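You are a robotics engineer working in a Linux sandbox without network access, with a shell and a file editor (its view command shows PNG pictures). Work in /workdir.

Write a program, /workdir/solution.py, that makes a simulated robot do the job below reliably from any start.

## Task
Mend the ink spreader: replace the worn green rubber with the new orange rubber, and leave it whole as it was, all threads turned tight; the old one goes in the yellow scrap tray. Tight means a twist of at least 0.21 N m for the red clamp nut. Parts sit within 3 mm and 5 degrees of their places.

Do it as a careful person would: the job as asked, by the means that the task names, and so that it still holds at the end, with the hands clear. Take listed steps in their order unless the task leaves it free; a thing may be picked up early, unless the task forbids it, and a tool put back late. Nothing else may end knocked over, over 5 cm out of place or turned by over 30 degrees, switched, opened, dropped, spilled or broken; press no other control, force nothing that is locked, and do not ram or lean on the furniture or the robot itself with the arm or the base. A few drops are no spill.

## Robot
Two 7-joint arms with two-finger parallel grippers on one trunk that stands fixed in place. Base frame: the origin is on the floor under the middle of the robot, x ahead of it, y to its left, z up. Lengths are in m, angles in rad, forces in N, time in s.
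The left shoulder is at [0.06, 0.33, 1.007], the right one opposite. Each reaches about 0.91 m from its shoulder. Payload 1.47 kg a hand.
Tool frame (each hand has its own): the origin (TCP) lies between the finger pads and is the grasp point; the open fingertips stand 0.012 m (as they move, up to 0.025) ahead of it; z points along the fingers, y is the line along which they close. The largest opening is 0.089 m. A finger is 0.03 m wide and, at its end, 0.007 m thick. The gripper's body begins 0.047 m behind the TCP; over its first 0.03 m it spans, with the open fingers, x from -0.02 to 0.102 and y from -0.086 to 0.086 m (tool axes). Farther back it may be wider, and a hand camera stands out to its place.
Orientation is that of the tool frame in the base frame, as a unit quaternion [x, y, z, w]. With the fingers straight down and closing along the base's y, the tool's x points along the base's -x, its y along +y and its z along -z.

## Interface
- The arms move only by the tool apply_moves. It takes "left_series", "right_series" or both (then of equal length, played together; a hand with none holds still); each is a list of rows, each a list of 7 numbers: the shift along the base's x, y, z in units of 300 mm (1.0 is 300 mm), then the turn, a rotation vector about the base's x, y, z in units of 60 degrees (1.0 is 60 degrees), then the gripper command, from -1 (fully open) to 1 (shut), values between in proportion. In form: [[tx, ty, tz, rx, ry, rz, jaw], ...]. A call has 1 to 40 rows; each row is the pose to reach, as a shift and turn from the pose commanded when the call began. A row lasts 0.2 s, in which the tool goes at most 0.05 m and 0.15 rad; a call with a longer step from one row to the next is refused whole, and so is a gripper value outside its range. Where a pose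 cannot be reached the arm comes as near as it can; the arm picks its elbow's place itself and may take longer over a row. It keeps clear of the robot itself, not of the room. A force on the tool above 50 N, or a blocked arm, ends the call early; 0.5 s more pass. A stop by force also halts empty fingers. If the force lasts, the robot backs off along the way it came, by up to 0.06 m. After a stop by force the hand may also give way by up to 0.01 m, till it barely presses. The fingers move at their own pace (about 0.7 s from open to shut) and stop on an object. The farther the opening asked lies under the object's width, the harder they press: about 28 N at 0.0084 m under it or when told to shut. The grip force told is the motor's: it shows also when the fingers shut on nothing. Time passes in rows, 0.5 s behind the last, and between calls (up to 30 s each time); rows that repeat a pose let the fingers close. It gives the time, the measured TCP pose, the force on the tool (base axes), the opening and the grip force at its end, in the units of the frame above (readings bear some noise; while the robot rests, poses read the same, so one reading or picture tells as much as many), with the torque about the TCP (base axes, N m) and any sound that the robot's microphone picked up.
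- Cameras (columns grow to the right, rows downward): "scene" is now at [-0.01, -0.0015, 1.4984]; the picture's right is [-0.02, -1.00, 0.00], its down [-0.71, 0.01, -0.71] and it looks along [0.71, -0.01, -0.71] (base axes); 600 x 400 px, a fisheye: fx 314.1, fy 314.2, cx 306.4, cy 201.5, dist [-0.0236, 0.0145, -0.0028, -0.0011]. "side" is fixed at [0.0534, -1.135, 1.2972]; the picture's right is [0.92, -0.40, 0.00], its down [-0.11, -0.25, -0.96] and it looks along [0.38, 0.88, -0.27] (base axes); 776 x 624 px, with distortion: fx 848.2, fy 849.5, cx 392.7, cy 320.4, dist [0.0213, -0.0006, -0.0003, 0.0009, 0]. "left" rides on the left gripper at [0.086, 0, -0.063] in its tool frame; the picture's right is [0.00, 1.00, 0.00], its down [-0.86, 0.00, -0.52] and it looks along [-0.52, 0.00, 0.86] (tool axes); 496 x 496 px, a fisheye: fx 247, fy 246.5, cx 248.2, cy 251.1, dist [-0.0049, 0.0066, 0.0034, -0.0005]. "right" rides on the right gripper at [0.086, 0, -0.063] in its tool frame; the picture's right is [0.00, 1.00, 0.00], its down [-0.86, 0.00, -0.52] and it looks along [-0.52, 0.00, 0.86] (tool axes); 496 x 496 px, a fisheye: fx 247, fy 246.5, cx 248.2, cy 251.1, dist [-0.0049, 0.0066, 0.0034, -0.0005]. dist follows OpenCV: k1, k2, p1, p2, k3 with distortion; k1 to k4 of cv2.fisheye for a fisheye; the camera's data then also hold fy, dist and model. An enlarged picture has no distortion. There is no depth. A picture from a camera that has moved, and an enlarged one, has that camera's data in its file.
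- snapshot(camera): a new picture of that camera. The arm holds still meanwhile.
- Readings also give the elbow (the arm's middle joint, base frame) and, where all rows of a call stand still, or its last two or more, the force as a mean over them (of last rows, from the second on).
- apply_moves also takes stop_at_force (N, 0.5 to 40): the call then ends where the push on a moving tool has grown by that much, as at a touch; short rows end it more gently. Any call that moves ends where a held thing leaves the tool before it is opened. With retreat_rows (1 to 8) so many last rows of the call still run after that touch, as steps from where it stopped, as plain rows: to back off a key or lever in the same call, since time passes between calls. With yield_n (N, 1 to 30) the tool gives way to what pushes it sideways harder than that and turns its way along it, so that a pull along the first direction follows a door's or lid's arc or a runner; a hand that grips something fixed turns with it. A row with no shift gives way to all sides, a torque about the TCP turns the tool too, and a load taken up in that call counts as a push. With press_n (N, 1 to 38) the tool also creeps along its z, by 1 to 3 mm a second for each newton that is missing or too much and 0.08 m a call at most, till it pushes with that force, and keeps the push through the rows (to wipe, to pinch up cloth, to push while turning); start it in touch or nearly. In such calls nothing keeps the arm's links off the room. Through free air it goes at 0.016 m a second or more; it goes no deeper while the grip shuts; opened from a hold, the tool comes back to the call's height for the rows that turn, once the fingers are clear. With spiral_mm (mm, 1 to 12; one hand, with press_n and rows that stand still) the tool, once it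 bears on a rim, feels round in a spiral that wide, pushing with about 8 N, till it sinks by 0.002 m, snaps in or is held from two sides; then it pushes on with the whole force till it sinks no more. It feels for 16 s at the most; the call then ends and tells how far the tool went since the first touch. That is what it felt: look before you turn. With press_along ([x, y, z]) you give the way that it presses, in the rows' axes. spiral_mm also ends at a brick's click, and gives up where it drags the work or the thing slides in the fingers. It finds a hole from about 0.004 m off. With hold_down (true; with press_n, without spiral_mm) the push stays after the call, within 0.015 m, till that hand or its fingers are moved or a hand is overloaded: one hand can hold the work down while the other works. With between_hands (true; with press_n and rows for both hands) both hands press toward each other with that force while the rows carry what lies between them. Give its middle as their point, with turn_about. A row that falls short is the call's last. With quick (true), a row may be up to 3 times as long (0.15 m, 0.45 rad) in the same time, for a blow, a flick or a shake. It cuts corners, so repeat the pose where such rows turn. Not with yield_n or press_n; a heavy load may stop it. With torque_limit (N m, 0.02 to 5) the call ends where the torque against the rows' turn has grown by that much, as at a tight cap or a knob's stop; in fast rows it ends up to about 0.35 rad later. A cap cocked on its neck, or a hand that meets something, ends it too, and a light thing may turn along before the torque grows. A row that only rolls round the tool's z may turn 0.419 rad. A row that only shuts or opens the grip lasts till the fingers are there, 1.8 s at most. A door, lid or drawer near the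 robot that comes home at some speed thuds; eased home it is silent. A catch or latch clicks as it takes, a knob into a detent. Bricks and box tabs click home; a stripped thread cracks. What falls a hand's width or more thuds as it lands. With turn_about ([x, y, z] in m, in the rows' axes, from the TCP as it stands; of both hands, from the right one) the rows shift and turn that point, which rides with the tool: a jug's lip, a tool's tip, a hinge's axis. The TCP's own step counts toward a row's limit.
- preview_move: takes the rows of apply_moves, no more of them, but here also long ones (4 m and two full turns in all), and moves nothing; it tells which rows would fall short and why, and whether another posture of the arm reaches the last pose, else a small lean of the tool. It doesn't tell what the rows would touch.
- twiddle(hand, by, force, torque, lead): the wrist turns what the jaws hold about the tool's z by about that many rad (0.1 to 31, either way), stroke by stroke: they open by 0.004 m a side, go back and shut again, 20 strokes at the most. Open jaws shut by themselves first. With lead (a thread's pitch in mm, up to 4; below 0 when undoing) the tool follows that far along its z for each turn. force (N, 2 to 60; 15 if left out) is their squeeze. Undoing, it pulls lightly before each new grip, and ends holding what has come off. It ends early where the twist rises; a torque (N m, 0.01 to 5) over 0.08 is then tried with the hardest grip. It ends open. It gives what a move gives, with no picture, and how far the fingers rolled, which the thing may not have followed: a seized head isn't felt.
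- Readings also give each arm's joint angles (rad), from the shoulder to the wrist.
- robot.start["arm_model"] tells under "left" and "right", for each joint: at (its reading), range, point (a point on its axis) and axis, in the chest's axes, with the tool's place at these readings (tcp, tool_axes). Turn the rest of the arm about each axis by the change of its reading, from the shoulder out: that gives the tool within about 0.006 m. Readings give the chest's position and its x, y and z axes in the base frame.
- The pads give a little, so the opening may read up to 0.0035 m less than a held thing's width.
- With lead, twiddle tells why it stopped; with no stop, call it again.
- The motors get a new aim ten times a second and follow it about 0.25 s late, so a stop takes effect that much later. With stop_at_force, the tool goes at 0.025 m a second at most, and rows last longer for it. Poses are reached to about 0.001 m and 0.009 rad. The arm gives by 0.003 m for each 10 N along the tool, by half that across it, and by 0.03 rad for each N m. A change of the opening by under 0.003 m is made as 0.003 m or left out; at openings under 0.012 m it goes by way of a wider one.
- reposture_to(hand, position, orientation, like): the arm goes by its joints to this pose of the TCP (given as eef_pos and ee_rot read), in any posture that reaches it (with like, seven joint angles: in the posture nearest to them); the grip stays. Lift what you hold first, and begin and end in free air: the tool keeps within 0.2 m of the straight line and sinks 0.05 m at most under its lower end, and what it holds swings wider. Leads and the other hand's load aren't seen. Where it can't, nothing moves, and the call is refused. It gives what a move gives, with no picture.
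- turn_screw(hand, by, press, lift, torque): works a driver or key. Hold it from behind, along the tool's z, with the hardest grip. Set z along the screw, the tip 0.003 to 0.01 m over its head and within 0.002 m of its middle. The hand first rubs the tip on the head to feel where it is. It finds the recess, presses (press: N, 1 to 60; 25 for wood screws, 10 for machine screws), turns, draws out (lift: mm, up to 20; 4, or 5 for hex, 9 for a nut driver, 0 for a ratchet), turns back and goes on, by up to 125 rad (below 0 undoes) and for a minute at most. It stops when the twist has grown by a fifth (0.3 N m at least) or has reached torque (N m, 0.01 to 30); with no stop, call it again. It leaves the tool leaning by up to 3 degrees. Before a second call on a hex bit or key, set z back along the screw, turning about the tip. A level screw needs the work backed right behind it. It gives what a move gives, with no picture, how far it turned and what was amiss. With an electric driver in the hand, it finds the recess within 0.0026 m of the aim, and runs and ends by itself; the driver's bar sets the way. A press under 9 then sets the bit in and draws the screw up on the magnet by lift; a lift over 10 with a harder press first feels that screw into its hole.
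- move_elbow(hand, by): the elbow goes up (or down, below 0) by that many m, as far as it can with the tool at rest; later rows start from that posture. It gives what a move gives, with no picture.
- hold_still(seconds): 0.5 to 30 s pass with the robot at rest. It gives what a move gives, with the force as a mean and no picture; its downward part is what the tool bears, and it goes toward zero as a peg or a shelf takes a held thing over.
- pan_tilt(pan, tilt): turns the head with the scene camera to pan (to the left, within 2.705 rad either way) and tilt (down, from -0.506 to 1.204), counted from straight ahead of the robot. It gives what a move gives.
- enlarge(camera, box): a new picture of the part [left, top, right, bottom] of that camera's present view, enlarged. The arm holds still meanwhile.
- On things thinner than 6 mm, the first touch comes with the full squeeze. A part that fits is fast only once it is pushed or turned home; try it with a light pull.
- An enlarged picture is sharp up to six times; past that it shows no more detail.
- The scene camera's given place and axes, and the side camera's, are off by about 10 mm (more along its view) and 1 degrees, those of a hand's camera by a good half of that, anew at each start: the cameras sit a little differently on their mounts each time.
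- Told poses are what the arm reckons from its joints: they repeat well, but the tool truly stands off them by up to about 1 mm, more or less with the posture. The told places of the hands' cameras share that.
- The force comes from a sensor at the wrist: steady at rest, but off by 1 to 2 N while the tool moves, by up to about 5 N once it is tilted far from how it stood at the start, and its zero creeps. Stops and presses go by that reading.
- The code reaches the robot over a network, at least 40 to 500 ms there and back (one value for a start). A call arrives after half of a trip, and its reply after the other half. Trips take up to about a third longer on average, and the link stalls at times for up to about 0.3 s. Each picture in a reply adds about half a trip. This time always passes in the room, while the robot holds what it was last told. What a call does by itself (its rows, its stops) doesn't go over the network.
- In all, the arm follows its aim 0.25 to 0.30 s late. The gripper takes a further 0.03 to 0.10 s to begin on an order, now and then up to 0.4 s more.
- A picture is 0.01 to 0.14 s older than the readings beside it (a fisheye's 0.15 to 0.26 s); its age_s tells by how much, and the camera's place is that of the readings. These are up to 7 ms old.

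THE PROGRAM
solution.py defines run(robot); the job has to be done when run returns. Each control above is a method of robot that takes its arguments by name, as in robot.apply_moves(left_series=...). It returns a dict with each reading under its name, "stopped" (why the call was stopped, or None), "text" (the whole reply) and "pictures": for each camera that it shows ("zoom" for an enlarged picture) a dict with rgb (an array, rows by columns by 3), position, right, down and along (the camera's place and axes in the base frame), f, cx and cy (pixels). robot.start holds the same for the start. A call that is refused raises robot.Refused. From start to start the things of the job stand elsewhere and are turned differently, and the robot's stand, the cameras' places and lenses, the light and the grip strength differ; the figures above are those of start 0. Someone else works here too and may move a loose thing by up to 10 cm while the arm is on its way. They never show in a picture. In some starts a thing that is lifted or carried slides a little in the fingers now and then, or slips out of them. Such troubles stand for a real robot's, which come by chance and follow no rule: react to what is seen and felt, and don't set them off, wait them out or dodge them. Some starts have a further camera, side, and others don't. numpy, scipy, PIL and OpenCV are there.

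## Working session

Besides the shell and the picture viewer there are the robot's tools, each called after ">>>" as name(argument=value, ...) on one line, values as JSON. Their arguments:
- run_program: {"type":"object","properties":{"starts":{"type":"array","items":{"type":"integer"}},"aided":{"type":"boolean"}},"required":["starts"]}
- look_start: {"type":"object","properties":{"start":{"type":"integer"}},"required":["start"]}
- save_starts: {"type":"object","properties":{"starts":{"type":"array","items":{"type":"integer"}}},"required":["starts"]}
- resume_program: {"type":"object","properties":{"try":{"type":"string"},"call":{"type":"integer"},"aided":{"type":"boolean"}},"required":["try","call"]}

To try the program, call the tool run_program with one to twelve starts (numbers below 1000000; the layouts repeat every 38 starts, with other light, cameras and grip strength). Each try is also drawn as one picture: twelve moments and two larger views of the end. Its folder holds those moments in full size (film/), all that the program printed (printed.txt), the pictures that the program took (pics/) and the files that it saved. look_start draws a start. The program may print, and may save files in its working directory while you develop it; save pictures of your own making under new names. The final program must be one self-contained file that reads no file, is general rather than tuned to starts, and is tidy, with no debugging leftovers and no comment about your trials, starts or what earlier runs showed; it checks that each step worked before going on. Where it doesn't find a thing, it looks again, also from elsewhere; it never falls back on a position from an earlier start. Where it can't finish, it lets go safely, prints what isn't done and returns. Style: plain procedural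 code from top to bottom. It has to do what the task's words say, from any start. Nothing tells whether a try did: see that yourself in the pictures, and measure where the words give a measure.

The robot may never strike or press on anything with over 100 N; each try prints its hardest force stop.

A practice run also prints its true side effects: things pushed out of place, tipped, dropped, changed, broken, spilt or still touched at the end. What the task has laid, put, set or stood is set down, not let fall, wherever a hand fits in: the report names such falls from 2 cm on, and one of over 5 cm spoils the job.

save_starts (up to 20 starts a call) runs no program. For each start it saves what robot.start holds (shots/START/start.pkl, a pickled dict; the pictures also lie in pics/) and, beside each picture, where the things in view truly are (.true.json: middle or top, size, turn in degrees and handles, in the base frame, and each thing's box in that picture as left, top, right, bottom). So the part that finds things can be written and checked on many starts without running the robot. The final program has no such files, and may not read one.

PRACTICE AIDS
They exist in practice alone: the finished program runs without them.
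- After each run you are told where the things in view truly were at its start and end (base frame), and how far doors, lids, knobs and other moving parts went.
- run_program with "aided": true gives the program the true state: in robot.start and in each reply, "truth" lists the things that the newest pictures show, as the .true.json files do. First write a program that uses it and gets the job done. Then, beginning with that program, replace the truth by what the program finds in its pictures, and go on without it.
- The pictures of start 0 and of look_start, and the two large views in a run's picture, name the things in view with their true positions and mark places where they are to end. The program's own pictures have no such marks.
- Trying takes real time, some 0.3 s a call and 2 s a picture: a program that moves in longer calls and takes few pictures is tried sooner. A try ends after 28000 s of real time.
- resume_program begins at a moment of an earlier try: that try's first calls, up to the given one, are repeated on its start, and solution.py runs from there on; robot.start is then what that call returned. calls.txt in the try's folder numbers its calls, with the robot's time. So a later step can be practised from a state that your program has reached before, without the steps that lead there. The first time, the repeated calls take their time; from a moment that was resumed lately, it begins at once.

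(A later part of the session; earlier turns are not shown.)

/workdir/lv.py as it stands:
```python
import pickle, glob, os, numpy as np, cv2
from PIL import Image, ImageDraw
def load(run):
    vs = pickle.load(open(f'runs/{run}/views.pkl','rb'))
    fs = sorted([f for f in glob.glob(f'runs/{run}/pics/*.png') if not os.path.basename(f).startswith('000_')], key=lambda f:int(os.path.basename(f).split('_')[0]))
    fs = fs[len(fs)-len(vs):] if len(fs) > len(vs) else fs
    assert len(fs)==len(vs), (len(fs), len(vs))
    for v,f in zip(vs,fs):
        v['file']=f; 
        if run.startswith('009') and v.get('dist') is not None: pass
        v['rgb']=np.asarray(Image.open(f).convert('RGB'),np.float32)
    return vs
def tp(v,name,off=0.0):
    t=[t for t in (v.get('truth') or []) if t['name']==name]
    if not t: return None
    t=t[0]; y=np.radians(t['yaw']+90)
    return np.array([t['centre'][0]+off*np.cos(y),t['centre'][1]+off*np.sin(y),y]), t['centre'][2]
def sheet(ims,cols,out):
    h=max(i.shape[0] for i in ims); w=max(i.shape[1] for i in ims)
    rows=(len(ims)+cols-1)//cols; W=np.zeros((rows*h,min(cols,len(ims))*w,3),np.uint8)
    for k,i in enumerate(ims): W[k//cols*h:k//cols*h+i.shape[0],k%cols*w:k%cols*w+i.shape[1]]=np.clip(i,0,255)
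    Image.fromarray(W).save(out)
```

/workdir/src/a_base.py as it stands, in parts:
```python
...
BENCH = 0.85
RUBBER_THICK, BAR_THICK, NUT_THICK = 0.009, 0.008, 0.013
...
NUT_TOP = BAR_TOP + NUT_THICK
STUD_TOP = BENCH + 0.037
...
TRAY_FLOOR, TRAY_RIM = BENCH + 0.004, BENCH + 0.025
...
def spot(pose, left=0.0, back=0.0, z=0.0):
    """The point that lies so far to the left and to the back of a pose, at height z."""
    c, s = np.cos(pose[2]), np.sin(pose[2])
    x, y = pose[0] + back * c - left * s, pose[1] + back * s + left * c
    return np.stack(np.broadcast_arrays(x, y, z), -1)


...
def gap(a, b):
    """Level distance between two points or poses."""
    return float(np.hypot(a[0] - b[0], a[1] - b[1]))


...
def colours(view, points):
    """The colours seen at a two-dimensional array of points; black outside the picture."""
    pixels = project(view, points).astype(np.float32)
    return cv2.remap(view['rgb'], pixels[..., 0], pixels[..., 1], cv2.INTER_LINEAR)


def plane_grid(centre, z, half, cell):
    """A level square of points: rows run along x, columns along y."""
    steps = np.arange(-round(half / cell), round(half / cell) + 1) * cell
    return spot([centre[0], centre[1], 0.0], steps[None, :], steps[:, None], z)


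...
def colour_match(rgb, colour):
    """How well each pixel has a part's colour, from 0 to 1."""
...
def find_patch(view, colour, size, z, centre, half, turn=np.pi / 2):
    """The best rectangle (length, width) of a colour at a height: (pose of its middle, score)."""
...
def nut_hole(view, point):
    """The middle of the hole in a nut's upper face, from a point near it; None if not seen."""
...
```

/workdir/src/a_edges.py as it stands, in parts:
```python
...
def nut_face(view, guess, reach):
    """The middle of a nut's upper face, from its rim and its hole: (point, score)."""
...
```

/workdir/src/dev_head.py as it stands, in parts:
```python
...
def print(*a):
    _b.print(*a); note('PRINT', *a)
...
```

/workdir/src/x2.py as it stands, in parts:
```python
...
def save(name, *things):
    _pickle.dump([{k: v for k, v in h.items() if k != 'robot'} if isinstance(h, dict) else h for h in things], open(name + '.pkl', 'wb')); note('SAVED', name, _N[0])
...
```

View /workdir/runs/010_start5/film.png

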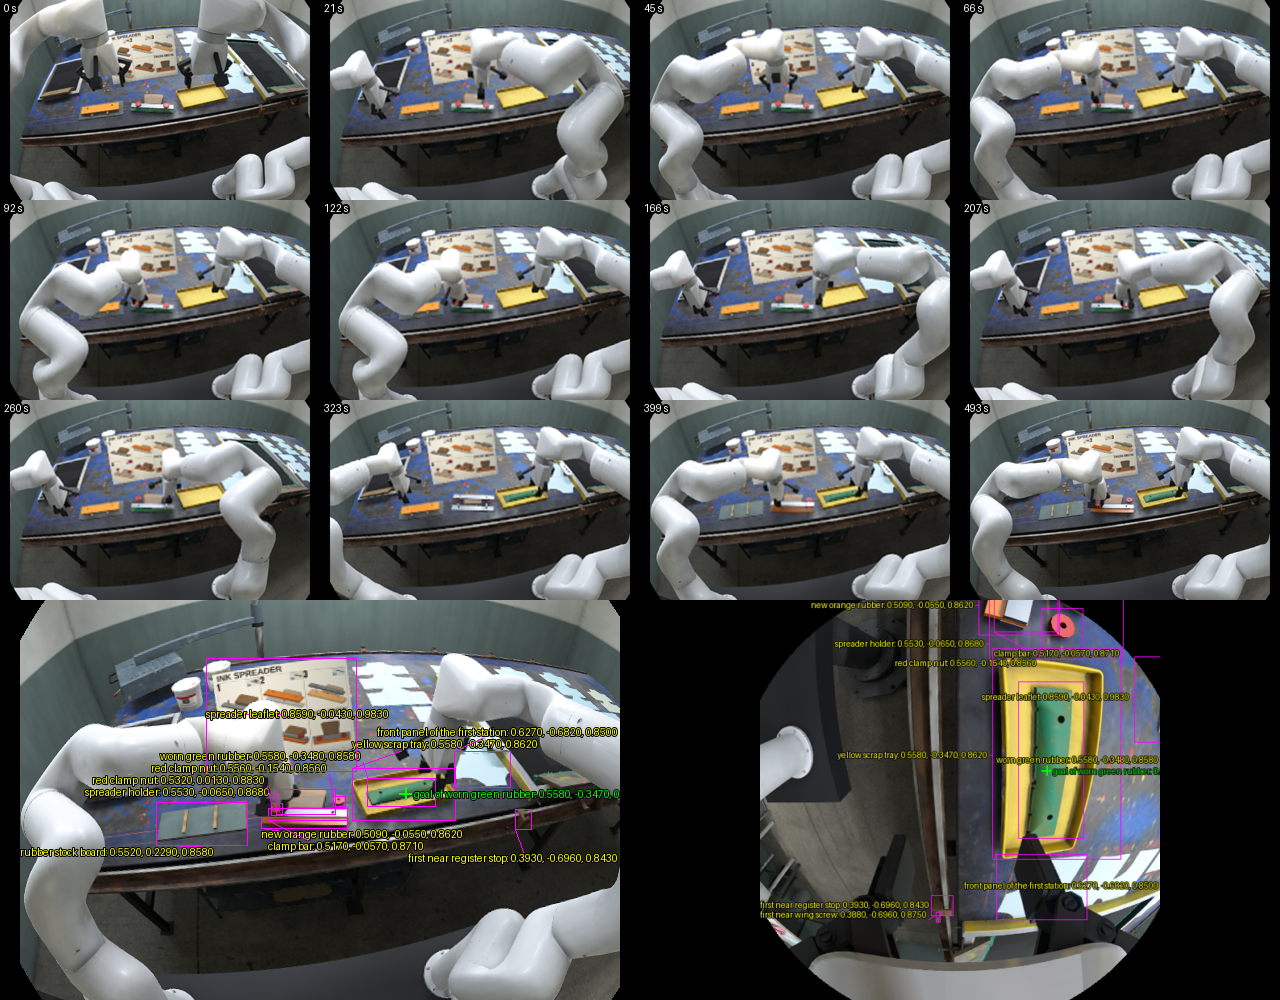

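```bash
cd /workdir; cat runs/010_start5/log.txt | cut -c1-200 | awk 'NR>=165' | grep -v 'wind_up' | sed 's/apply //; s/ T=\[[^]]*\]//; s/ g=[0-9.]*//' | cut -c1-150 | head -190
```

```text
148 hold_ rest_force<take_strip<_run_module_as_main r t=275.2 p=[0.5042, -0.1242, 0.9003] yaw=-102.7 pit=-0.1 F=[0.0, 0.0, -1.3] w=0.0259 q7=-1.009
## weight 1.2000
149 take_strip r t=277.3 p=[0.5048, -0.1242, 0.9217] yaw=-102.7 pit=-0.1 F=[0.0, -0.2, -1.4] w=0.0259 q7=-0.99
150 hold_ rest_force<take_strip<_run_module_as_main r t=278.6 p=[0.5048, -0.1243, 0.922] yaw=-102.7 pit=-0.1 F=[0.0, -0.1, -1.3] w=0.0259 q7=-0.99
## weight 1.2000
151 snaps look<look<grip_shift pic22
      truth: bar [0.519, -0.057, 0.9] -103/0
## grip [ 1.7339  0.2253 -2.9867  0.5976 -5.6256] [0.7083 0.75      nan 0.9167    nan 0.7917]
152 carry_strip<set_strip_down r t=280.7 p=[0.5608, -0.1371, 0.9216] yaw=-103.6 pit=-0.5 F=[0.0, 0.0, -1.4] w=0.0259 q7=-1.126
153 snaps look<look<grip_shift pic23
      truth: bar [0.576, -0.07, 0.899] -104/0
## grip [ 1.045   0.2091 -3.7247  0.5513 -1.0675] [0.6944 0.7222    nan 1.        nan 1.    ]
154 set_strip_down r t=284.1 p=[0.5611, -0.1372, 0.8984] yaw=-103.6 pit=-0.4 F=[0.1, 0.0, 0.2] w=0.0259 q7=-1.141 !! stopped in row 10 (right hand): t
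## set down -0.0004
155 set_jaws<release<set_strip_down r t=285.4 p=[0.5611, -0.1372, 0.8983] yaw=-103.6 pit=-0.4 F=[0.0, 0.0, 0.0] w=0.0396 q7=-1.141
156 release<set_strip_down r t=286.6 p=[0.5605, -0.138, 0.9434] yaw=-103.8 pit=-0.3 F=[-0.1, 0.0, -0.2] w=0.0396 q7=-1.107
157 travel r t=289.0 p=[0.5572, -0.384, 1.0397] yaw=-85.1 pit=-0.2 F=[-0.1, 0.0, -0.2] w=0.0396 q7=-1.817
158 snaps look<look<_run_module_as_main pic24
      truth: bar [0.577, -0.071, 0.876] -104/0
## tray [ 0.558  -0.348   0.0873]
159 travel<locate_strip r t=292.5 p=[0.5091, -0.0951, 0.9713] yaw=-103.6 pit=-0.2 F=[0.0, -0.2, -0.1] w=0.0648 q7=-0.918
160 snaps look<look<locate_strip pic25
## see the worn rubber 0.7083 [ 0.5197 -0.0575 -0.2232  0.8668  0.0002] [0.9167 0.9028 1.     1.     0.625  0.9583]
161 travel<take_strip r t=294.8 p=[0.4953, -0.1217, 0.9174] yaw=-102.6 pit=-0.2 F=[0.0, 0.0, -0.1] w=0.0614 q7=-0.963
162 hold_ rest_force<take_strip<_run_module_as_main r t=296.0 p=[0.4954, -0.1216, 0.9176] yaw=-102.6 pit=-0.2 F=[0.1, -0.1, 0.0] w=0.0614 q7=-0.963
163 take_strip r t=298.5 p=[0.4963, -0.1218, 0.8822] yaw=-102.6 pit=-0.2 F=[0.2, -0.1, -0.1] w=0.0614 q7=-0.998
164 set_jaws<take_strip r t=300.3 p=[0.4964, -0.1218, 0.8825] yaw=-102.7 pit=-0.2 F=[0.1, -0.3, 0.0] w=0.0462 q7=-0.997
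165 snaps look<look<grip_shift pic26
      truth: old [0.511, -0.055, 0.863] -102/1
## grip [ 1.3233  0.7912 -0.7798  0.8012 -5.0664] [0.5972 0.6944    nan 0.9444    nan 0.5417]
166 take_strip r t=302.0 p=[0.4958, -0.122, 0.8888] yaw=-102.7 pit=-0.3 F=[-0.2, -0.2, -1.2] w=0.0462 q7=-0.988
167 hold_ rest_force<take_strip<_run_module_as_main r t=303.3 p=[0.496, -0.122, 0.8893] yaw=-102.7 pit=-0.3 F=[-0.1, 0.0, -1.1] w=0.0462 q7=-0.988
## weight 1.1000
168 take_strip r t=305.7 p=[0.4956, -0.1222, 0.9195] yaw=-102.7 pit=-0.3 F=[-0.1, -0.1, -1.2] w=0.0462 q7=-0.96
169 hold_ rest_force<take_strip<_run_module_as_main r t=306.9 p=[0.4957, -0.1222, 0.9192] yaw=-102.7 pit=-0.3 F=[-0.2, -0.2, -1.2] w=0.0462 q7=-0.96
## weight 1.2000
170 snaps look<look<grip_shift pic27
      truth: old [0.51, -0.056, 0.899] -102/1
## grip [ 0.6801  0.5483  0.0827  0.4968 -4.1066] [0.5278 0.6944    nan 1.        nan 0.875 ]
171 carry_strip<set_strip_down r t=310.8 p=[0.5643, -0.4156, 0.92] yaw=-85.1 pit=-0.5 F=[-0.1, -0.1, -1.0] w=0.0462 q7=-1.976
172 snaps look<look<grip_shift pic28
      truth: old [0.558, -0.348, 0.899] -85/1
## grip [-0.2413  0.6191  0.2665 -0.3426 -2.2033] [0.4722 0.7361    nan 0.9722    nan 0.9167]
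173 set_strip_down r t=315.5 p=[0.5648, -0.4155, 0.8787] yaw=-85.1 pit=-0.2 F=[0.0, 0.1, 0.0] w=0.0462 q7=-2.023 !! stopped in row 16 (right hand): th
## set down 0.0000
174 set_jaws<release<set_strip_down r t=316.7 p=[0.5647, -0.4155, 0.8787] yaw=-85.1 pit=-0.2 F=[0.0, -0.1, 0.1] w=0.0622 q7=-2.023
175 release<set_strip_down r t=317.9 p=[0.5643, -0.4156, 0.9232] yaw=-85.1 pit=-0.2 F=[-0.1, -0.1, -0.1] w=0.0622 q7=-1.97
176 travel<stand_by r t=318.9 p=[0.5644, -0.4152, 0.9445] yaw=-85.1 pit=-0.2 F=[-0.1, -0.1, -0.1] w=0.0622 q7=-1.951
177 travel<stand_by r t=321.0 p=[0.4401, -0.3402, 1.0297] yaw=-89.7 pit=0.0 F=[0.0, 0.0, 0.1] w=0.0622 q7=-1.395
178 travel<locate_strip l t=323.0 p=[0.5547, 0.265, 0.9797] yaw=89.7 pit=0.2 F=[-0.3, -0.3, 0.1] w=0.0651 q7=-1.478
179 snaps look<look<locate_strip pic29
      truth: old [0.558, -0.348, 0.858] -85/0; tray [0.558, -0.347, 0.862] -85/0
## see the new rubber 0.9128 [ 0.5607  0.229  -0.0011  0.8748  0.0018] [1. 1. 1. 1. 1. 1.]
180 travel<take_strip l t=325.2 p=[0.5516, 0.297, 0.9249] yaw=89.7 pit=0.2 F=[0.0, -0.3, -0.2] w=0.0625 q7=-1.557
181 hold_ rest_force<take_strip<_run_module_as_main l t=326.5 p=[0.5516, 0.2968, 0.9251] yaw=89.7 pit=0.2 F=[-0.1, -0.1, -0.2] w=0.0625 q7=-1.557
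182 take_strip l t=328.9 p=[0.5514, 0.2968, 0.8903] yaw=89.7 pit=0.2 F=[-0.1, -0.4, 0.1] w=0.0625 q7=-1.574
183 set_jaws<take_strip l t=330.7 p=[0.5517, 0.2969, 0.8908] yaw=89.7 pit=0.2 F=[-0.4, -0.4, 2.7] w=0.0462 q7=-1.574
184 snaps look<look<grip_shift pic30
## grip [-0.7003 -0.1891  1.0174  0.1983  2.3206] [0.7083 0.625  1.        nan 1.        nan]
185 take_strip l t=332.4 p=[0.5514, 0.296, 0.8963] yaw=89.6 pit=0.0 F=[0.2, -0.6, -1.0] w=0.0462 q7=-1.566
186 hold_ rest_force<take_strip<_run_module_as_main l t=333.6 p=[0.5513, 0.2963, 0.8967] yaw=89.6 pit=0.0 F=[0.1, -0.6, -1.0] w=0.0462 q7=-1.566
## weight 0.8000
187 take_strip l t=335.7 p=[0.5515, 0.2966, 0.9198] yaw=89.6 pit=0.0 F=[-0.1, -0.2, -1.2] w=0.0462 q7=-1.553
188 hold_ rest_force<take_strip<_run_module_as_main l t=337.0 p=[0.5515, 0.2966, 0.9195] yaw=89.6 pit=0.0 F=[0.0, -0.2, -1.1] w=0.0462 q7=-1.553
## weight 0.9000
189 snaps look<look<grip_shift pic31
      truth: new [0.552, 0.229, 0.899] -90/0
## grip [-0.4314  0.0483  2.6791  0.663  -0.1062] [0.7083 0.6389 1.        nan 1.        nan]
## SAVED s1 189
190 carry_strip<locate_studs<lay_on_studs l t=340.9 p=[0.5832, -0.0033, 0.9195] yaw=75.6 pit=0.5 F=[-0.2, -0.2, -1.1] w=0.0462 q7=-1.316
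191 snaps look<look<locate_studs pic32
      truth: new [0.567, -0.069, 0.9] -104/0
192 enlar look<look<see_stud pic33
## stud [-1.6  0.8  0. ] 0.6794
193 carry_strip<locate_studs<lay_on_studs l t=343.4 p=[0.5707, -0.052, 0.9197] yaw=75.6 pit=0.5 F=[-0.1, -0.2, -1.0] w=0.0462 q7=-1.232
194 snaps look<look<locate_studs pic34
      truth: new [0.555, -0.118, 0.9] -104/0
195 enlar look<look<see_stud pic35
## stud [ 1.6 -0.5  0. ] 0.7646
## studs apart 0.1445
196 carry_strip<lay_on_studs l t=346.2 p=[0.5238, 0.0114, 0.9197] yaw=76.6 pit=0.4 F=[0.0, -0.3, -1.0] w=0.0462 q7=-1.246
197 snaps look<look<grip_shift pic36
      truth: new [0.509, -0.055, 0.899] -103/0
## grip [-0.8138  0.4778  0.7758  0.17    0.1621] [0.6806 0.6806 1.        nan 1.        nan]
198 settle<lay_on_studs l t=348.1 p=[0.5234, 0.0112, 0.9138] yaw=76.6 pit=0.3 F=[0.0, -0.6, -0.8] w=0.0462 q7=-1.248
199 settle<lay_on_studs l t=349.3 p=[0.5235, 0.0115, 0.9134] yaw=77.1 pit=0.8 F=[-0.5, -0.4, -1.0] w=0.0462 q7=-1.244
200 settle<lay_on_studs l t=350.5 p=[0.5243, 0.0111, 0.9137] yaw=77.1 pit=0.8 F=[-0.1, -0.3, -0.9] w=0.0462 q7=-1.244
201 settle<lay_on_studs l t=351.9 p=[0.5234, 0.0117, 0.9142] yaw=77.5 pit=0.6 F=[-0.1, -0.1, -1.2] w=0.0462 q7=-1.236
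202 hold_ rest_force<lay_on_studs<_run_module_as_main l t=353.1 p=[0.5234, 0.0115, 0.9143] yaw=77.6 pit=0.6 F=[0.0, -0.3, -1.1] w=0.0462 q7=-1.234
## over studs [ 0.5183 -0.057  -0.2116  0.8987 -0.0042] [ 0.5184 -0.0569 -0.2177]
203 lay_on_studs l t=354.4 p=[0.5233, 0.0115, 0.9126] yaw=77.6 pit=0.6 F=[0.0, -0.4, -1.0] w=0.0462 q7=-1.248
204 hold_ rest_force<lay_on_studs<_run_module_as_main l t=355.6 p=[0.5233, 0.0116, 0.9124] yaw=77.6 pit=0.6 F=[0.1, -0.8, -1.0] w=0.0462 q7=-1.248
## push 0.1000
205 lay_on_studs l t=356.9 p=[0.5236, 0.0116, 0.9101] yaw=77.6 pit=0.6 F=[0.6, -0.7, -0.6] w=0.0462 q7=-1.25
206 hold_ rest_force<lay_on_studs<_run_module_as_main l t=358.1 p=[0.5236, 0.0116, 0.9101] yaw=77.6 pit=0.6 F=[1.0, -0.5, -0.9] w=0.0462 q7=-1.25
## push 0.2000
207 lay_on_studs l t=359.4 p=[0.5239, 0.0114, 0.908] yaw=77.6 pit=0.6 F=[0.0, -0.3, -1.1] w=0.0462 q7=-1.25
208 hold_ rest_force<lay_on_studs<_run_module_as_main l t=360.7 p=[0.5239, 0.0115, 0.9078] yaw=77.6 pit=0.6 F=[0.0, -0.4, -1.0] w=0.0462 q7=-1.25
## push 0.1000
209 lay_on_studs l t=362.5 p=[0.5234, 0.0115, 0.8993] yaw=77.5 pit=0.4 F=[0.2, -0.3, -0.8] w=0.0462 q7=-1.25 !! stopped in row 5 (left hand): the forc
210 hold_ rest_force<lay_on_studs<_run_module_as_main l t=363.8 p=[0.5238, 0.0117, 0.8996] yaw=77.6 pit=0.6 F=[0.1, -0.3, -0.8] w=0.0462 q7=-1.251
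## seated 0.0165 0.3000
211 snaps look<look<grip_shift pic37
      truth: holder [0.554, -0.065, 0.868] -102/0; new [0.51, -0.055, 0.88] -102/1; bar [0.576, -0.07, 0.876] -103/0
## grip [-1.061  -0.4937 -0.1215  0.9812 -3.6187] [0.7083 0.6667 0.8889    nan 0.625     nan]
212 set_jaws<release<lay_on_studs l t=365.5 p=[0.524, 0.0117, 0.8996] yaw=77.6 pit=0.6 F=[0.2, -0.3, 0.0] w=0.0622 q7=-1.251
213 release<lay_on_studs l t=366.7 p=[0.5232, 0.0117, 0.9444] yaw=77.6 pit=0.6 F=[0.1, -0.3, -0.7] w=0.0622 q7=-1.239
214 travel<locate_strip l t=368.4 p=[0.5863, -0.0327, 0.9851] yaw=75.8 pit=0.1 F=[-0.2, -0.5, -0.1] w=0.0648 q7=-1.264
215 snaps look<look<locate_strip pic38
      truth: new [0.51, -0.054, 0.862] -102/0
## see the clamp bar 0.8967 [ 0.5761 -0.0702 -0.2372  0.8795 -0.0001] [1.     1.     1.     1.     0.9583 1.    ]
216 travel<take_strip l t=370.6 p=[0.5913, -0.0044, 0.933] yaw=75.8 pit=0.1 F=[-0.1, -0.4, 0.0] w=0.04 q7=-1.311
217 hold_ rest_force<take_strip<_run_module_as_main l t=371.9 p=[0.5914, -0.0044, 0.9331] yaw=75.8 pit=0.1 F=[0.0, -0.3, 0.1] w=0.04 q7=-1.311
218 take_strip l t=374.3 p=[0.592, -0.0047, 0.8985] yaw=75.8 pit=0.1 F=[-0.1, -0.5, 0.4] w=0.04 q7=-1.312
219 set_jaws<take_strip l t=375.5 p=[0.5918, -0.0047, 0.8982] yaw=75.8 pit=0.1 F=[-0.3, -0.3, 0.2] w=0.0259 q7=-1.311
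220 snaps look<look<grip_shift pic39
      truth: bar [0.576, -0.07, 0.876] -104/0
## grip [-0.2733 -0.5438 -8.3026  0.2862  3.1386] [0.7222 0.6806 1.        nan 1.        nan]
221 take_strip l t=377.2 p=[0.5915, -0.0046, 0.9052] yaw=75.8 pit=-0.1 F=[0.1, -0.4, -0.8] w=0.0259 q7=-1.309
222 hold_ rest_force<take_strip<_run_module_as_main l t=378.5 p=[0.5914, -0.0046, 0.905] yaw=75.8 pit=-0.1 F=[0.2, -0.1, -1.2] w=0.0259 q7=-1.309
## weight 1.3000
223 take_strip l t=380.3 p=[0.5919, -0.0042, 0.9228] yaw=75.8 pit=-0.1 F=[0.2, -0.2, -1.3] w=0.0259 q7=-1.307
224 hold_ rest_force<take_strip<_run_module_as_main l t=381.6 p=[0.5919, -0.0042, 0.9223] yaw=75.8 pit=-0.1 F=[-0.1, -0.4, -1.4] w=0.0259 q7=-1.307
## weight 1.5000
225 snaps look<look<grip_shift pic40
      truth: bar [0.576, -0.07, 0.9] -104/0
## grip [ -1.0588  -0.6873 -11.0118   0.3732   4.4722] [0.7083 0.6806 1.        nan 0.875     nan]
## SAVED s2 225
226 carry_strip<locate_studs<lay_on_studs l t=383.5 p=[0.5816, -0.0019, 0.9221] yaw=76.4 pit=0.3 F=[-0.1, -0.2, -1.3] w=0.0259 q7=-1.297
227 snaps look<look<locate_studs pic41
      truth: bar [0.566, -0.068, 0.9] -103/0
228 enlar look<look<see_stud pic42
## stud [-0.8  0.5  0. ] 0.7586
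229 carry_strip<locate_studs<lay_on_studs l t=386.0 p=[0.57, -0.0509, 0.922] yaw=76.4 pit=0.3 F=[0.0, -0.5, -1.2] w=0.0259 q7=-1.23
230 snaps look<look<locate_studs pic43
      truth: bar [0.555, -0.116, 0.9] -103/0
231 enlar look<look<see_stud pic44
## stud [-0.3 -0.2  0. ] 0.8031
## studs apart 0.1446
232 carry_strip<lay_on_studs l t=388.8 p=[0.5316, 0.0088, 0.9223] yaw=76.8 pit=0.1 F=[-0.2, -0.5, -1.0] w=0.0259 q7=-1.255
233 snaps look<look<grip_shift pic45
      truth: bar [0.517, -0.057, 0.899] -103/0
## grip [ -0.7415  -0.7759 -10.9713   0.206    2.639 ] [0.6389 0.7083 0.9722    nan 0.7917    nan]
234 settle<lay_on_studs l t=390.6 p=[0.5316, 0.0091, 0.9159] yaw=77.3 pit=0.2 F=[-0.2, -0.5, -1.0] w=0.0259 q7=-1.25
235 settle<lay_on_studs l t=391.9 p=[0.5317, 0.0091, 0.9159] yaw=77.3 pit=0.2 F=[0.0, -0.4, -1.2] w=0.0259 q7=-1.25
236 settle<lay_on_studs l t=393.1 p=[0.5327, 0.0089, 0.9159] yaw=77.8 pit=0.1 F=[0.0, -0.4, -0.8] w=0.0259 q7=-1.241
237 settle<lay_on_studs l t=394.4 p=[0.5315, 0.0091, 0.9156] yaw=77.8 pit=0.1 F=[-0.2, -0.1, -1.0] w=0.0259 q7=-1.239
238 hold_ rest_force<lay_on_studs<_run_module_as_main l t=395.6 p=[0.5316, 0.0092, 0.9156] yaw=77.8 pit=0.1 F=[-0.2, -0.2, -0.9] w=0.0259 q7=-1.239
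## over studs [ 0.5174 -0.0566 -0.2126  0.8969 -0.0001] [ 0.5178 -0.0567 -0.2133]
239 lay_on_studs l t=396.9 p=[0.5317, 0.0092, 0.9138] yaw=77.8 pit=0.1 F=[-0.1, -0.2, -1.0] w=0.0259 q7=-1.239
240 hold_ rest_force<lay_on_studs<_run_module_as_main l t=398.1 p=[0.5317, 0.0091, 0.9139] yaw=77.8 pit=0.1 F=[0.0, -0.2, -1.1] w=0.0259 q7=-1.239
## push -0.2000
241 lay_on_studs l t=399.4 p=[0.532, 0.009, 0.9119] yaw=77.8 pit=0.1 F=[0.1, -0.7, -1.1] w=0.0259 q7=-1.241
242 hold_ rest_force<lay_on_studs<_run_module_as_main l t=400.7 p=[0.5319, 0.0091, 0.9116] yaw=77.8 pit=0.1 F=[0.1, -0.9, -1.2] w=0.0259 q7=-1.241
## push -0.3000
243 lay_on_studs l t=401.9 p=[0.5317, 0.0085, 0.9099] yaw=77.8 pit=0.1 F=[0.0, -0.5, -1.3] w=0.0259 q7=-1.239
244 hold_ rest_force<lay_on_studs<_run_module_as_main l t=403.1 p=[0.5318, 0.0088, 0.9095] yaw=77.8 pit=0.1 F=[-0.1, -0.2, -1.2] w=0.0259 q7=-1.239
## push -0.3000
245 lay_on_studs l t=405.4 p=[0.5316, 0.0089, 0.8932] yaw=77.8 pit=0.1 F=[-1.2, -0.2, 3.3] w=0.0259 q7=-1.243
246 hold_ rest_force<lay_on_studs<_run_module_as_main l t=406.7 p=[0.5316, 0.0089, 0.8932] yaw=77.8 pit=0.1 F=[-1.1, -0.1, 3.6] w=0.0259 q7=-1.243
## seated -0.0005 4.5000
247 snaps look<look<grip_shift pic46
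      truth: bar [0.518, -0.057, 0.871] -102/0
## grip [-2.7968  0.0599  0.6905  3.0612 -4.446 ] [0.6667 0.5139 1.        nan 0.7917    nan]
248 set_jaws<release<lay_on_studs l t=409.2 p=[0.5316, 0.009, 0.8931] yaw=77.8 pit=0.1 F=[-0.2, -0.3, 0.2] w=0.0396 q7=-1.243
249 release<lay_on_studs l t=410.4 p=[0.5319, 0.0093, 0.9358] yaw=77.8 pit=0.1 F=[-0.3, -0.4, -0.4] w=0.0396 q7=-1.234
250 travel<locate_nut l t=412.2 p=[0.6096, 0.0695, 0.9238] yaw=77.4 pit=0.1 F=[-0.2, -0.3, 0.0] w=0.0455 q7=-1.41
251 snaps look<look<locate_nut pic47
252 travel<locate_nut l t=414.3 p=[0.5968, 0.0101, 0.9236] yaw=77.4 pit=0.0 F=[0.0, -0.5, 0.2] w=0.0455 q7=-1.307
253 snaps look<look<locate_nut pic48
## nut [-0.0002 -0.0003  0.0009]
254 settle<grip_nut l t=416.1 p=[0.5962, 0.0106, 0.898] yaw=77.4 pit=0.0 F=[-0.4, -0.5, 0.1] w=0.0455 q7=-1.307
255 settle<grip_nut l t=417.4 p=[0.5971, 0.0103, 0.8982] yaw=77.4 pit=0.0 F=[-0.4, -0.2, 0.2] w=0.0455 q7=-1.309
256 settle<grip_nut l t=418.6 p=[0.5963, 0.0114, 0.8982] yaw=77.9 pit=0.0 F=[-0.4, -0.3, 0.1] w=0.0455 q7=-1.302
257 settle<grip_nut l t=419.8 p=[0.5975, 0.011, 0.897] yaw=77.9 pit=0.0 F=[-0.2, -0.3, -0.3] w=0.0455 q7=-1.302
258 grip_nut l t=421.5 p=[0.597, 0.0105, 0.8783] yaw=77.9 pit=0.1 F=[-0.1, -0.3, -0.2] w=0.0455 q7=-1.314
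259 set_jaws<grip_nut l t=422.7 p=[0.597, 0.0106, 0.8781] yaw=77.9 pit=0.0 F=[-0.1, -0.4, 0.0] w=0.0303 q7=-1.314
260  l t=424.5 p=[0.5968, 0.0108, 0.923] yaw=77.9 pit=0.0 F=[0.1, -0.3, 0.2] w=0.0303 q7=-1.306
## SAVED s3 260
261 travel<set_nut_on l t=426.1 p=[0.54, 0.0471, 0.9231] yaw=77.4 pit=0.1 F=[-0.2, -0.2, -0.2] w=0.0303 q7=-1.306
262 snaps look<look<set_nut_on pic49
      truth: nut [0.54, 0.048, 0.901] 95/1
263 enlar look<look<see_stud pic50
## stud [ 0.  -0.4  0. ] 0.8385
## nut in hand [  1.3212   0.5198 -14.8198]
264 travel<set_nut_on l t=428.5 p=[0.5312, 0.0122, 0.9232] yaw=77.4 pit=0.1 F=[-0.2, -0.3, -0.1] w=0.0303 q7=-1.241
265 settle<set_nut_on l t=429.9 p=[0.5312, 0.0126, 0.9171] yaw=77.4 pit=0.1 F=[0.0, 0.0, 0.1] w=0.0303 q7=-1.243
266 settle<set_nut_on l t=431.1 p=[0.5313, 0.0126, 0.9172] yaw=77.4 pit=0.1 F=[0.2, -0.2, -0.2] w=0.0303 q7=-1.243
267 settle<set_nut_on l t=432.3 p=[0.5324, 0.0122, 0.9167] yaw=77.9 pit=0.1 F=[0.0, -0.1, 0.0] w=0.0303 q7=-1.234
268 settle<set_nut_on l t=433.6 p=[0.5314, 0.0126, 0.9168] yaw=77.9 pit=0.1 F=[-0.1, -0.4, -0.2] w=0.0303 q7=-1.234
```

```bash
cd /workdir; cat > t7.py <<'EOF'
import re, numpy as np
exec(open('src/a_base.py').read())
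import pickle, json, glob
L={}
for line in open('layouts.txt'):
    m=re.match(r'(\d+) \[',line)
    if m: k=int(m.group(1)); L[k]={}; continue
    m=re.match(r'\s+([a-z ]+) \(([^)]*)\) \[([^\]]*)\] (\S+)',line)
    L[k][m.group(1)]=np.r_[eval(m.group(2))[:2],np.radians(float(m.group(4))+90)]
def rect(p,hl,f,b):
    a=np.linspace(-hl,hl,40); c=np.linspace(f,b,16)
    return np.concatenate([spot(p,a,f),spot(p,a,b),spot(p,hl,c),spot(p,-hl,c)])[:,:2]
def dist(pts,p,hl,hw):
    d=pts-p[:2]; c,s=np.cos(p[2]),np.sin(p[2])
    b=d@[c,s]; l=d@[-s,c]
    return np.maximum(abs(l)-hl,abs(b)-hw).min()
def worst(p): return max(gap(spot(p,s*0.068,0.06),[0.06,0.33*s]) for s in (1,-1))
for k,d in L.items():
    p=d['clamp bar']; tray=d.get('yellow scrap tray'); board=d['new orange rubber']
    if tray is None: tray=np.array([0.65,p[1]-0.275,0])
    def clear(q):
        pts=np.concatenate([rect(q,0.11,-0.033,0.015),rect(q,0.046,0.015,0.088)])
        return dist(pts,tray,0.14,0.065),dist(pts,board,0.13,0.05)
    park=[ (dist(spot(p,-0.085,0.06)[None,:2],tray,0.14,0.065)-0.016), dist(spot(p,0.085,0.06)[None,:2],board,0.13,0.05)-0.016]
    line=f'{k} p={p[:2]} {np.degrees(p[2]):.0f} worst={worst(p):.3f} clear={np.round(clear(p),3)} park={np.round(park,3)}'
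    if worst(p)>0.68:
        q=p.copy()
        while worst(q)>0.67: q[0]-=0.005
        cl=np.min([clear(p+(q-p)*t) for t in np.linspace(0,1,20)],0)
        line+=f' | A dx={q[0]-p[0]:.3f} {np.round(cl,3)}'
        q=p.copy(); q[2]=np.clip(q[2],-0.2,0.2)
        while worst(q)>0.67: q[0]-=0.005
        cl=np.min([clear(p+(q-p)*t) for t in np.linspace(0,1,20)],0)
        line+=f' | B dx={q[0]-p[0]:.3f} {np.round(cl,3)}'
        q=p.copy(); q[2]=np.clip(q[2],-0.2,0.2); q[1]=(tray[1]+board[1])/2+0.005
        while worst(q)>0.67: q[0]-=0.005
        cl=np.min([clear(p+(q-p)*t) for t in np.linspace(0,1,20)],0)
        line+=f' | C dx={q[0]-p[0]:.3f} dy={q[1]-p[1]:.3f} {np.round(cl,3)}'
    print(line)
EOF
python3 t7.py; python3 -c "
import pickle
s=pickle.load(open('/workdir/shots/0/start.pkl','rb'))
for h in ('left','right'): print([j['range'] for j in s['arm_model'][h]['joints']] if 'joints' in s['arm_model'][h] else s['arm_model'][h])
"; grep '## T' runs/011_start5/log.txt | cut -c1-90
```

```text
0 p=[ 0.589 -0.022] 17 worst=0.660 clear=[0.023 0.073] park=[0.058 0.073]
1 p=[0.626 0.047] -31 worst=0.701 clear=[0.055 0.037] park=[0.037 0.097] | A dx=-0.035 [0.055 0.037] | B dx=-0.015 [0.046 0.037] | C dx=-0.015 dy=0.003 [0.049 0.037]
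2 p=[0.576 0.078] -7 worst=0.658 clear=[0.027 0.049] park=[0.03  0.052]
3 p=[0.658 0.058] -31 worst=0.727 clear=[0.066 0.039] park=[0.048 0.098] | A dx=-0.065 [0.066 0.034] | B dx=-0.050 [0.057 0.029] | C dx=-0.045 dy=-0.012 [0.045 0.038]
4 p=[ 0.552 -0.102] -10 worst=0.677 clear=[0.04 0.05] park=[0.044 0.069]
5 p=[ 0.519 -0.057] -13 worst=0.629 clear=[0.043 0.041] park=[0.037 0.071]
6 p=[ 0.533 -0.007] 3 worst=0.595 clear=[0.025 0.037] park=[0.054 0.045]
7 p=[ 0.6   -0.116] 28 worst=0.665 clear=[0.029 0.069] park=[0.081 0.064]
8 p=[ 0.663 -0.087] -5 worst=0.757 clear=[0.024 0.02 ] park=[0.029 0.051] | A dx=-0.105 [0.024 0.018] | B dx=-0.105 [0.024 0.018] | C dx=-0.100 dy=0.002 [0.024 0.018]
9 p=[ 0.589 -0.031] 9 worst=0.646 clear=[0.015 0.069] park=[0.038 0.074]
10 p=[0.627 0.031] 8 worst=0.704 clear=[0.018 0.068] park=[0.049 0.059] | A dx=-0.040 [0.017 0.068] | B dx=-0.040 [0.017 0.068] | C dx=-0.050 dy=0.018 [0.018 0.062]
11 p=[ 0.632 -0.075] 4 worst=0.710 clear=[0.018 0.073] park=[0.031 0.079] | A dx=-0.050 [0.018 0.072] | B dx=-0.050 [0.018 0.072] | C dx=-0.035 dy=0.027 [0.018 0.046]
12 p=[ 0.583 -0.006] -18 worst=0.667 clear=[0.045 0.046] park=[0.039 0.076]
13 p=[0.477 0.055] 0 worst=0.573 clear=[0.039 0.032] park=[0.057 0.039]
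14 p=[ 0.507 -0.098] 1 worst=0.620 clear=[0.039 0.027] park=[0.055 0.039]
15 p=[0.512 0.005] -14 worst=0.593 clear=[0.048 0.021] park=[0.041 0.054]
16 p=[ 0.645 -0.057] -50 worst=0.780 clear=[0.056 0.071] park=[0.036 0.148] | A dx=-0.135 [0.056 0.052] | B dx=-0.080 [0.042 0.036] | C dx=-0.075 dy=0.005 [0.047 0.033]
17 p=[0.603 0.029] -7 worst=0.659 clear=[0.028 0.057] park=[0.031 0.064]
18 p=[0.49  0.002] 8 worst=0.569 clear=[0.029 0.044] park=[0.049 0.035]
19 p=[0.579 0.035] 18 worst=0.677 clear=[0.017 0.055] park=[0.055 0.056]
20 p=[0.617 0.09 ] 10 worst=0.726 clear=[0.025 0.036] park=[0.04  0.037] | A dx=-0.070 [0.025 0.036] | B dx=-0.070 [0.025 0.036] | C dx=-0.070 dy=0.007 [0.025 0.036]
21 p=[ 0.673 -0.072] 32 worst=0.737 clear=[0.018 0.073] park=[0.073 0.05 ] | A dx=-0.075 [0.018 0.073] | B dx=-0.075 [0.014 0.067] | C dx=-0.065 dy=0.021 [0.018 0.044]
22 p=[ 0.485 -0.081] -2 worst=0.597 clear=[0.019 0.087] park=[0.026 0.093]
23 p=[0.669 0.057] -23 worst=0.729 clear=[0.052 0.017] park=[0.037 0.061] | A dx=-0.065 [0.052 0.017] | B dx=-0.060 [0.05  0.017] | C dx=-0.055 dy=-0.011 [0.039 0.017]
24 p=[0.69  0.095] -7 worst=0.766 clear=[0.028 0.032] park=[0.034 0.061] | A dx=-0.115 [0.028 0.032] | B dx=-0.115 [0.028 0.032] | C dx=-0.115 dy=0.003 [0.028 0.032]
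25 p=[0.501 0.075] -3 worst=0.599 clear=[0.026 0.06 ] park=[0.029 0.059]
26 p=[ 0.588 -0.051] -17 worst=0.691 clear=[0.045 0.036] park=[0.034 0.061] | A dx=-0.025 [0.045 0.036] | B dx=-0.020 [0.045 0.036] | C dx=-0.020 dy=-0.000 [0.045 0.036]
27 p=[0.634 0.003] 2 worst=0.690 clear=[0.037 0.029] park=[0.049 0.033] | A dx=-0.025 [0.037 0.029] | B dx=-0.025 [0.037 0.029] | C dx=-0.020 dy=-0.004 [0.032 0.029]
28 p=[ 0.604 -0.01 ] 16 worst=0.677 clear=[0.036 0.046] park=[0.065 0.034]
29 p=[0.423 0.057] 4 worst=0.536 clear=[0.034 0.037] park=[0.059 0.039]
30 p=[ 0.495 -0.019] 8 worst=0.563 clear=[0.023 0.058] park=[0.044 0.064]
31 p=[ 0.558 -0.015] 23 worst=0.642 clear=[0.028 0.056] park=[0.076 0.049]
32 p=[ 0.592 -0.079] -2 worst=0.686 clear=[0.025 0.053] park=[0.032 0.068] | A dx=-0.020 [0.025 0.053] | B dx=-0.020 [0.025 0.053] | C dx=-0.010 dy=0.016 [0.025 0.038]
33 p=[0.491 0.099] -5 worst=0.602 clear=[0.045 0.031] park=[0.048 0.052]
34 p=[ 0.524 -0.022] 40 worst=0.627 clear=[0.025 0.073] park=[0.091 0.052]
35 p=[ 0.605 -0.041] -20 worst=0.705 clear=[0.052 0.032] park=[0.033 0.076] | A dx=-0.045 [0.052 0.029] | B dx=-0.030 [0.052 0.029] | C dx=-0.035 dy=-0.012 [0.042 0.032]
36 p=[ 0.556 -0.03 ] 19 worst=0.629 clear=[0.015 0.073] park=[0.053 0.062]
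37 p=[0.54 0.01] -29 worst=0.635 clear=[0.054 0.033] park=[0.037 0.075]
{'at': [1.33762, -0.4866, -0.55973, 1.8867, -0.2522, 1.6736, -2.3363], 'range': [[-3.05433, 3.05433], [-2.02458, 2.05949], [-3.05433, 3.05433], [-0.05236, 3.15905], [-3.05433, 3.05433], [-1.65806, 3.10669], [-3.05433, 3.05433]], 'point': [[0.06, 0.33, 0.0], [0.06, 0.33, 0.0], [0.0283, 0.4633, 0.259], [0.0646, 0.4315, 0.2798], [0.3092, 0.2047, 0.3894], [0.3092, 0.2047, 0.3894], [0.3618, 0.1499, 0.2924]], 'axis': [[0.0, 0.0, -1.0], [0.9729, 0.231, 0.0], [0.108, -0.4549, -0.884], [0.716, 0.6524, -0.2483], [-0.6891, 0.7174, -0.1021], [0.7212, 0.6927, -0.0001], [0.0004, -0.0003, 1.0]], 'slides': [False, False, False, False, False, False, False], 'tcp': [0.3618, 0.1499, 0.1426], 'tool_axes': [[-1.0, 0.0002, 0.0004], [0.0002, 1.0, 0.0003], [-0.0004, 0.0003, -1.0]]}
{'at': [1.17705, -0.57439, -0.45361, 1.9333, -0.24138, 1.72945, -2.3918], 'range': [[-3.05433, 3.05433], [-2.02458, 2.05949], [-3.05433, 3.05433], [-0.05236, 3.15905], [-3.05433, 3.05433], [-1.65806, 3.10669], [-3.05433, 3.05433]], 'point': [[0.06, -0.33, 0.0], [0.06, -0.33, 0.0], [-0.0011, -0.477, 0.246], [0.0354, -0.4493, 0.2716], [0.287, -0.2408, 0.4003], [0.287, -0.2408, 0.4003], [0.3425, -0.1888, 0.3034]], 'axis': [[0.0, 0.0, 1.0], [-0.9235, 0.3837, 0.0], [-0.2085, -0.5018, 0.8395], [-0.689, 0.6846, 0.2381], [0.723, 0.6724, 0.1589], [-0.6813, 0.732, 0.0022], [-0.0008, 0.0022, -1.0]], 'slides': [False, False, False, False, False, False, False], 'tcp': [0.3424, -0.1885, 0.1536], 'tool_axes': [[-1.0, 0.0002, 0.0008], [0.0002, 1.0, 0.0022], [-0.0008, 0.0022, -1.0]]}
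## T -0.0400
## T 0 -0.0300 [-0.3 -0.8  0.2] 0.0303
## T 1 0.0100 [-0.3 -0.4  0.1] 0.0303
## T 2 -0.0200 [-0.3 -0.1  0. ] 0.0303
## T 3 -0.0200 [ 0.1 -0.3  0. ] 0.0303
## T 4 -0.0200 [-0.1 -0.6  0.2] 0.0303
## T 5 -0.0100 [-0.1 -0.3  0.2] 0.0303
## T 6 -0.0200 [ 0.  -0.4 -0.1] 0.0303
## T 7 -0.0400 [ 0.1 -0.4  0.1] 0.03
## T 8 -0.0300 [ 0.  -0.4  0.1] 0.03
## T 9 0.0000 [-0.1 -0.5  0.1] 0.03
## T 10 0.0000 [ 0.3 -0.2  0.3] 0.03
## T 11 0.0000 [ 0.3 -0.4  0.1] 0.03
## T 12 -0.0300 [ 0.1 -0.4  0.1] 0.03
## T 13 -0.0200 [ 0.2 -0.2  0.2] 0.03
## T 14 -0.0300 [-0.2 -0.2  0. ] 0.03
## T 15 -0.0100 [-0.3 -0.2  0.1] 0.03
## T 16 -0.0200 [ 0.  -0.2 -0.3] 0.03
## T 17 -0.0300 [ 0.3 -0.2  0.2] 0.03
## T 18 -0.0100 [-0.2 -0.3 -0.1] 0.03
## T 19 0.0300 [ 0.  -0.3  0.5] 0.03
## T 20 0.0500 [0.1 0.  0.3] 0.03
## T 21 -0.0200 [-0.3 -0.2  0.2] 0.03
## T 22 0.0600 [ 0.3 -0.2  0.1] 0.03
## T 23 0.1200 [ 1.5  0.5 -0.2] 0.03
## T 24 0.2200 [2.3 0.5 0.3] 0.03
## T 25 0.3500 [ 2.7 -0.1 -0.1] 0.03
## T open 0.0000
```

```bash
cd /workdir; cat > t8.py <<'EOF'
exec(open('src/a_base.py').read()); exec(open('src/a_edges.py').read())
import lv, time
ims=[]
for run in ('010_start0','010_start5','010_start13','010_start30'):
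    vs=lv.load(run)
    for k,v in enumerate(vs):
        w=v['who']
        if 'place' not in v or v['dist'] is None: continue
        if 'locate_nut' in w or 'set_nut_on' in w:
            nuts=[np.array(t['centre'])+[0,0,0.0065] for t in v['truth'] or [] if t['name']=='red clamp nut']
            if not nuts: continue
            n=min(nuts,key=lambda n:gap(n,v['tool_place']))
            z=min([NUT_TOP,BENCH+NUT_THICK,STUD_TOP+0.008+NUT_THICK],key=lambda z:abs(z-n[2])); n[2]=z
            t0=time.time(); f,s=nut_face(v,n+[0.001,-0.001,0],0.005); dt=time.time()-t0; h=nut_hole(v,n)
            print(run,k,w[10:22],round(z,3),'face',np.round((f-n)[:2]*1000,1),round(s,2),'hole',None if h is None else np.round((h-n)[:2]*1000,1), 'tool',np.round((v['tool_place']-n)[:2]*1000,1), round(dt,2))
            if 'set_nut' in w or k>40:
                im=colours(v,plane_grid(n,z,0.025,0.0002)); ims.append(im)
lv.sheet(ims,6,'viz/t8.png')
EOF
python3 t8.py
```

```text
010_start0 15 locate_nut 0.888 face [-0.3 -0.6] 0.8 hole [-0.3 -0.5] tool [-17.9  57.3] 0.15
010_start0 16 locate_nut 0.888 face [-0.4 -0.1] 0.64 hole [-0.1 -0.2] tool [-0.9 -0.3] 0.12
010_start0 17 locate_nut 0.888 face [0.1 1.2] 0.85 hole [0.2 1.1] tool [ 15.2 -58.2] 0.13
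010_start0 18 locate_nut 0.888 face [-0.1  1.7] 0.76 hole [-0.1  1.8] tool [-2.4 -0.7] 0.12
010_start0 46 locate_nut 0.863 face [-0.2 -0.1] 0.87 hole [-0.1 -0.2] tool [-21.  58.] 0.13
010_start0 47 locate_nut 0.863 face [-0.1  0.8] 0.79 hole [0.2 0.6] tool [-0.8  1.5] 0.12
010_start0 48 set_nut_on 0.908 face [-0.7  1.3] 0.65 hole None tool [0.  0.1] 0.12
010_start5 16 locate_nut 0.888 face [-1.  0.] 0.9 hole [-0.9  0.1] tool [13.3 58.1] 0.12
010_start5 17 locate_nut 0.888 face [-0.6  0.2] 0.79 hole [-0.6 -0. ] tool [-0.8  0. ] 0.11
010_start5 18 locate_nut 0.888 face [0.9 0.3] 0.9 hole [0.9 0.1] tool [-15.5 -58.1] 0.12
010_start5 19 locate_nut 0.888 face [0.7 0.7] 0.81 hole [0.6 0.6] tool [-1.7  0.9] 0.12
010_start5 47 locate_nut 0.863 face [-0.4  0.2] 0.92 hole [-0.4  0.1] tool [12.2 58.5] 0.12
010_start5 48 locate_nut 0.863 face [0.1 0.4] 0.87 hole [0.1 0.5] tool [-0.2 -0.5] 0.11
010_start5 49 set_nut_on 0.908 face [0.1 0.2] 0.81 hole [ 1.3 -0. ] tool [-0.1 -0.6] 0.12
010_start13 16 locate_nut 0.888 face [-1.3 -0.4] 0.89 hole [-1.3 -0.3] tool [ 0.4 60.1] 0.11
010_start13 17 locate_nut 0.888 face [-0.5 -0.3] 0.77 hole [-0.4 -0.2] tool [-0.   0.1] 0.11
010_start13 18 locate_nut 0.888 face [0.8 0. ] 0.88 hole [ 0.9 -0.1] tool [ -1.3 -57.6] 0.1
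010_start13 19 locate_nut 0.888 face [ 0.7 -0.1] 0.77 hole [ 0.6 -0.2] tool [-1.2  2.1] 0.1
010_start13 47 locate_nut 0.863 face [-0.8  0.6] 0.91 hole [-0.7  0.4] tool [-0.2 60.6] 0.1
010_start13 48 locate_nut 0.863 face [-0.1  0.7] 0.86 hole [0.1 0.7] tool [-0.2  0.4] 0.1
010_start13 49 set_nut_on 0.908 face [-0.6  0.8] 0.77 hole None tool [-0.5  0.5] 0.1
010_start30 18 locate_nut 0.888 face [0.4 0. ] 0.88 hole [0.4 0.2] tool [-9.1 59. ] 0.1
010_start30 19 locate_nut 0.888 face [0.  0.3] 0.78 hole [0.1 0.5] tool [-0.2 -0. ] 0.1
010_start30 20 locate_nut 0.888 face [ 0.2 -0.5] 0.83 hole [ 0.4 -0.7] tool [  6.5 -59. ] 0.09
010_start30 21 locate_nut 0.888 face [ 0.5 -0.8] 0.7 hole [ 0.5 -0.9] tool [-2.2  0. ] 0.1
010_start30 49 locate_nut 0.863 face [0.2 0. ] 0.92 hole [ 0.3 -0.1] tool [-10.2  59.9] 0.1
010_start30 50 locate_nut 0.863 face [-0.4  0.7] 0.86 hole [-0.1  0.5] tool [-0.7  0. ] 0.1
010_start30 51 set_nut_on 0.908 face [-0.2  0. ] 0.7 hole None tool [ 0.3 -0.9] 0.1
```

```bash
cd /workdir; cat > t9.py <<'EOF'
exec(open('src/a_base.py').read()); exec(open('src/a_edges.py').read())
import lv, time
ims=[]
for run in ('010_start0','010_start5','010_start13','010_start30'):
    vs=lv.load(run)
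    ks=[k for k,v in enumerate(vs) if 'grip_shift' in v['who'] and v['hand']=='right']
    v=vs[ks[-1]]; tr=[lv.tp(u,'yellow scrap tray') for u in vs if lv.tp(u,'yellow scrap tray') is not None][-1][0]
    g=plane_grid(tr,TRAY_RIM-0.005,0.25,0.001); im=colours(v,g)
    ims+= [v['rgb'], im, np.dstack([colour_match(im,'yellow')*255, colour_match(im,'green')*255, 0*im[...,0]])]
    p,s=find_patch(v,'yellow',(0.28,0.13),TRAY_RIM-0.005,tr,0.3); print(run,np.round(p-tr,3),s)
lv.sheet(ims,3,'viz/t9.png')
from PIL import Image
i=Image.open('viz/t9.png'); i.resize((i.width*2//3,i.height*2//3)).save('viz/t9.png')
EOF
python3 t9.py
```

```text
010_start0 [-0.002 -0.034 -0.   ] 0.24024252593517303
010_start5 [ 0.   -0.03 -0.  ] 0.20574069023132324
010_start13 [-0.006 -0.02  -0.009] 0.18708696961402893
010_start30 [-0.004 -0.022 -0.   ] 0.18942081928253174
```

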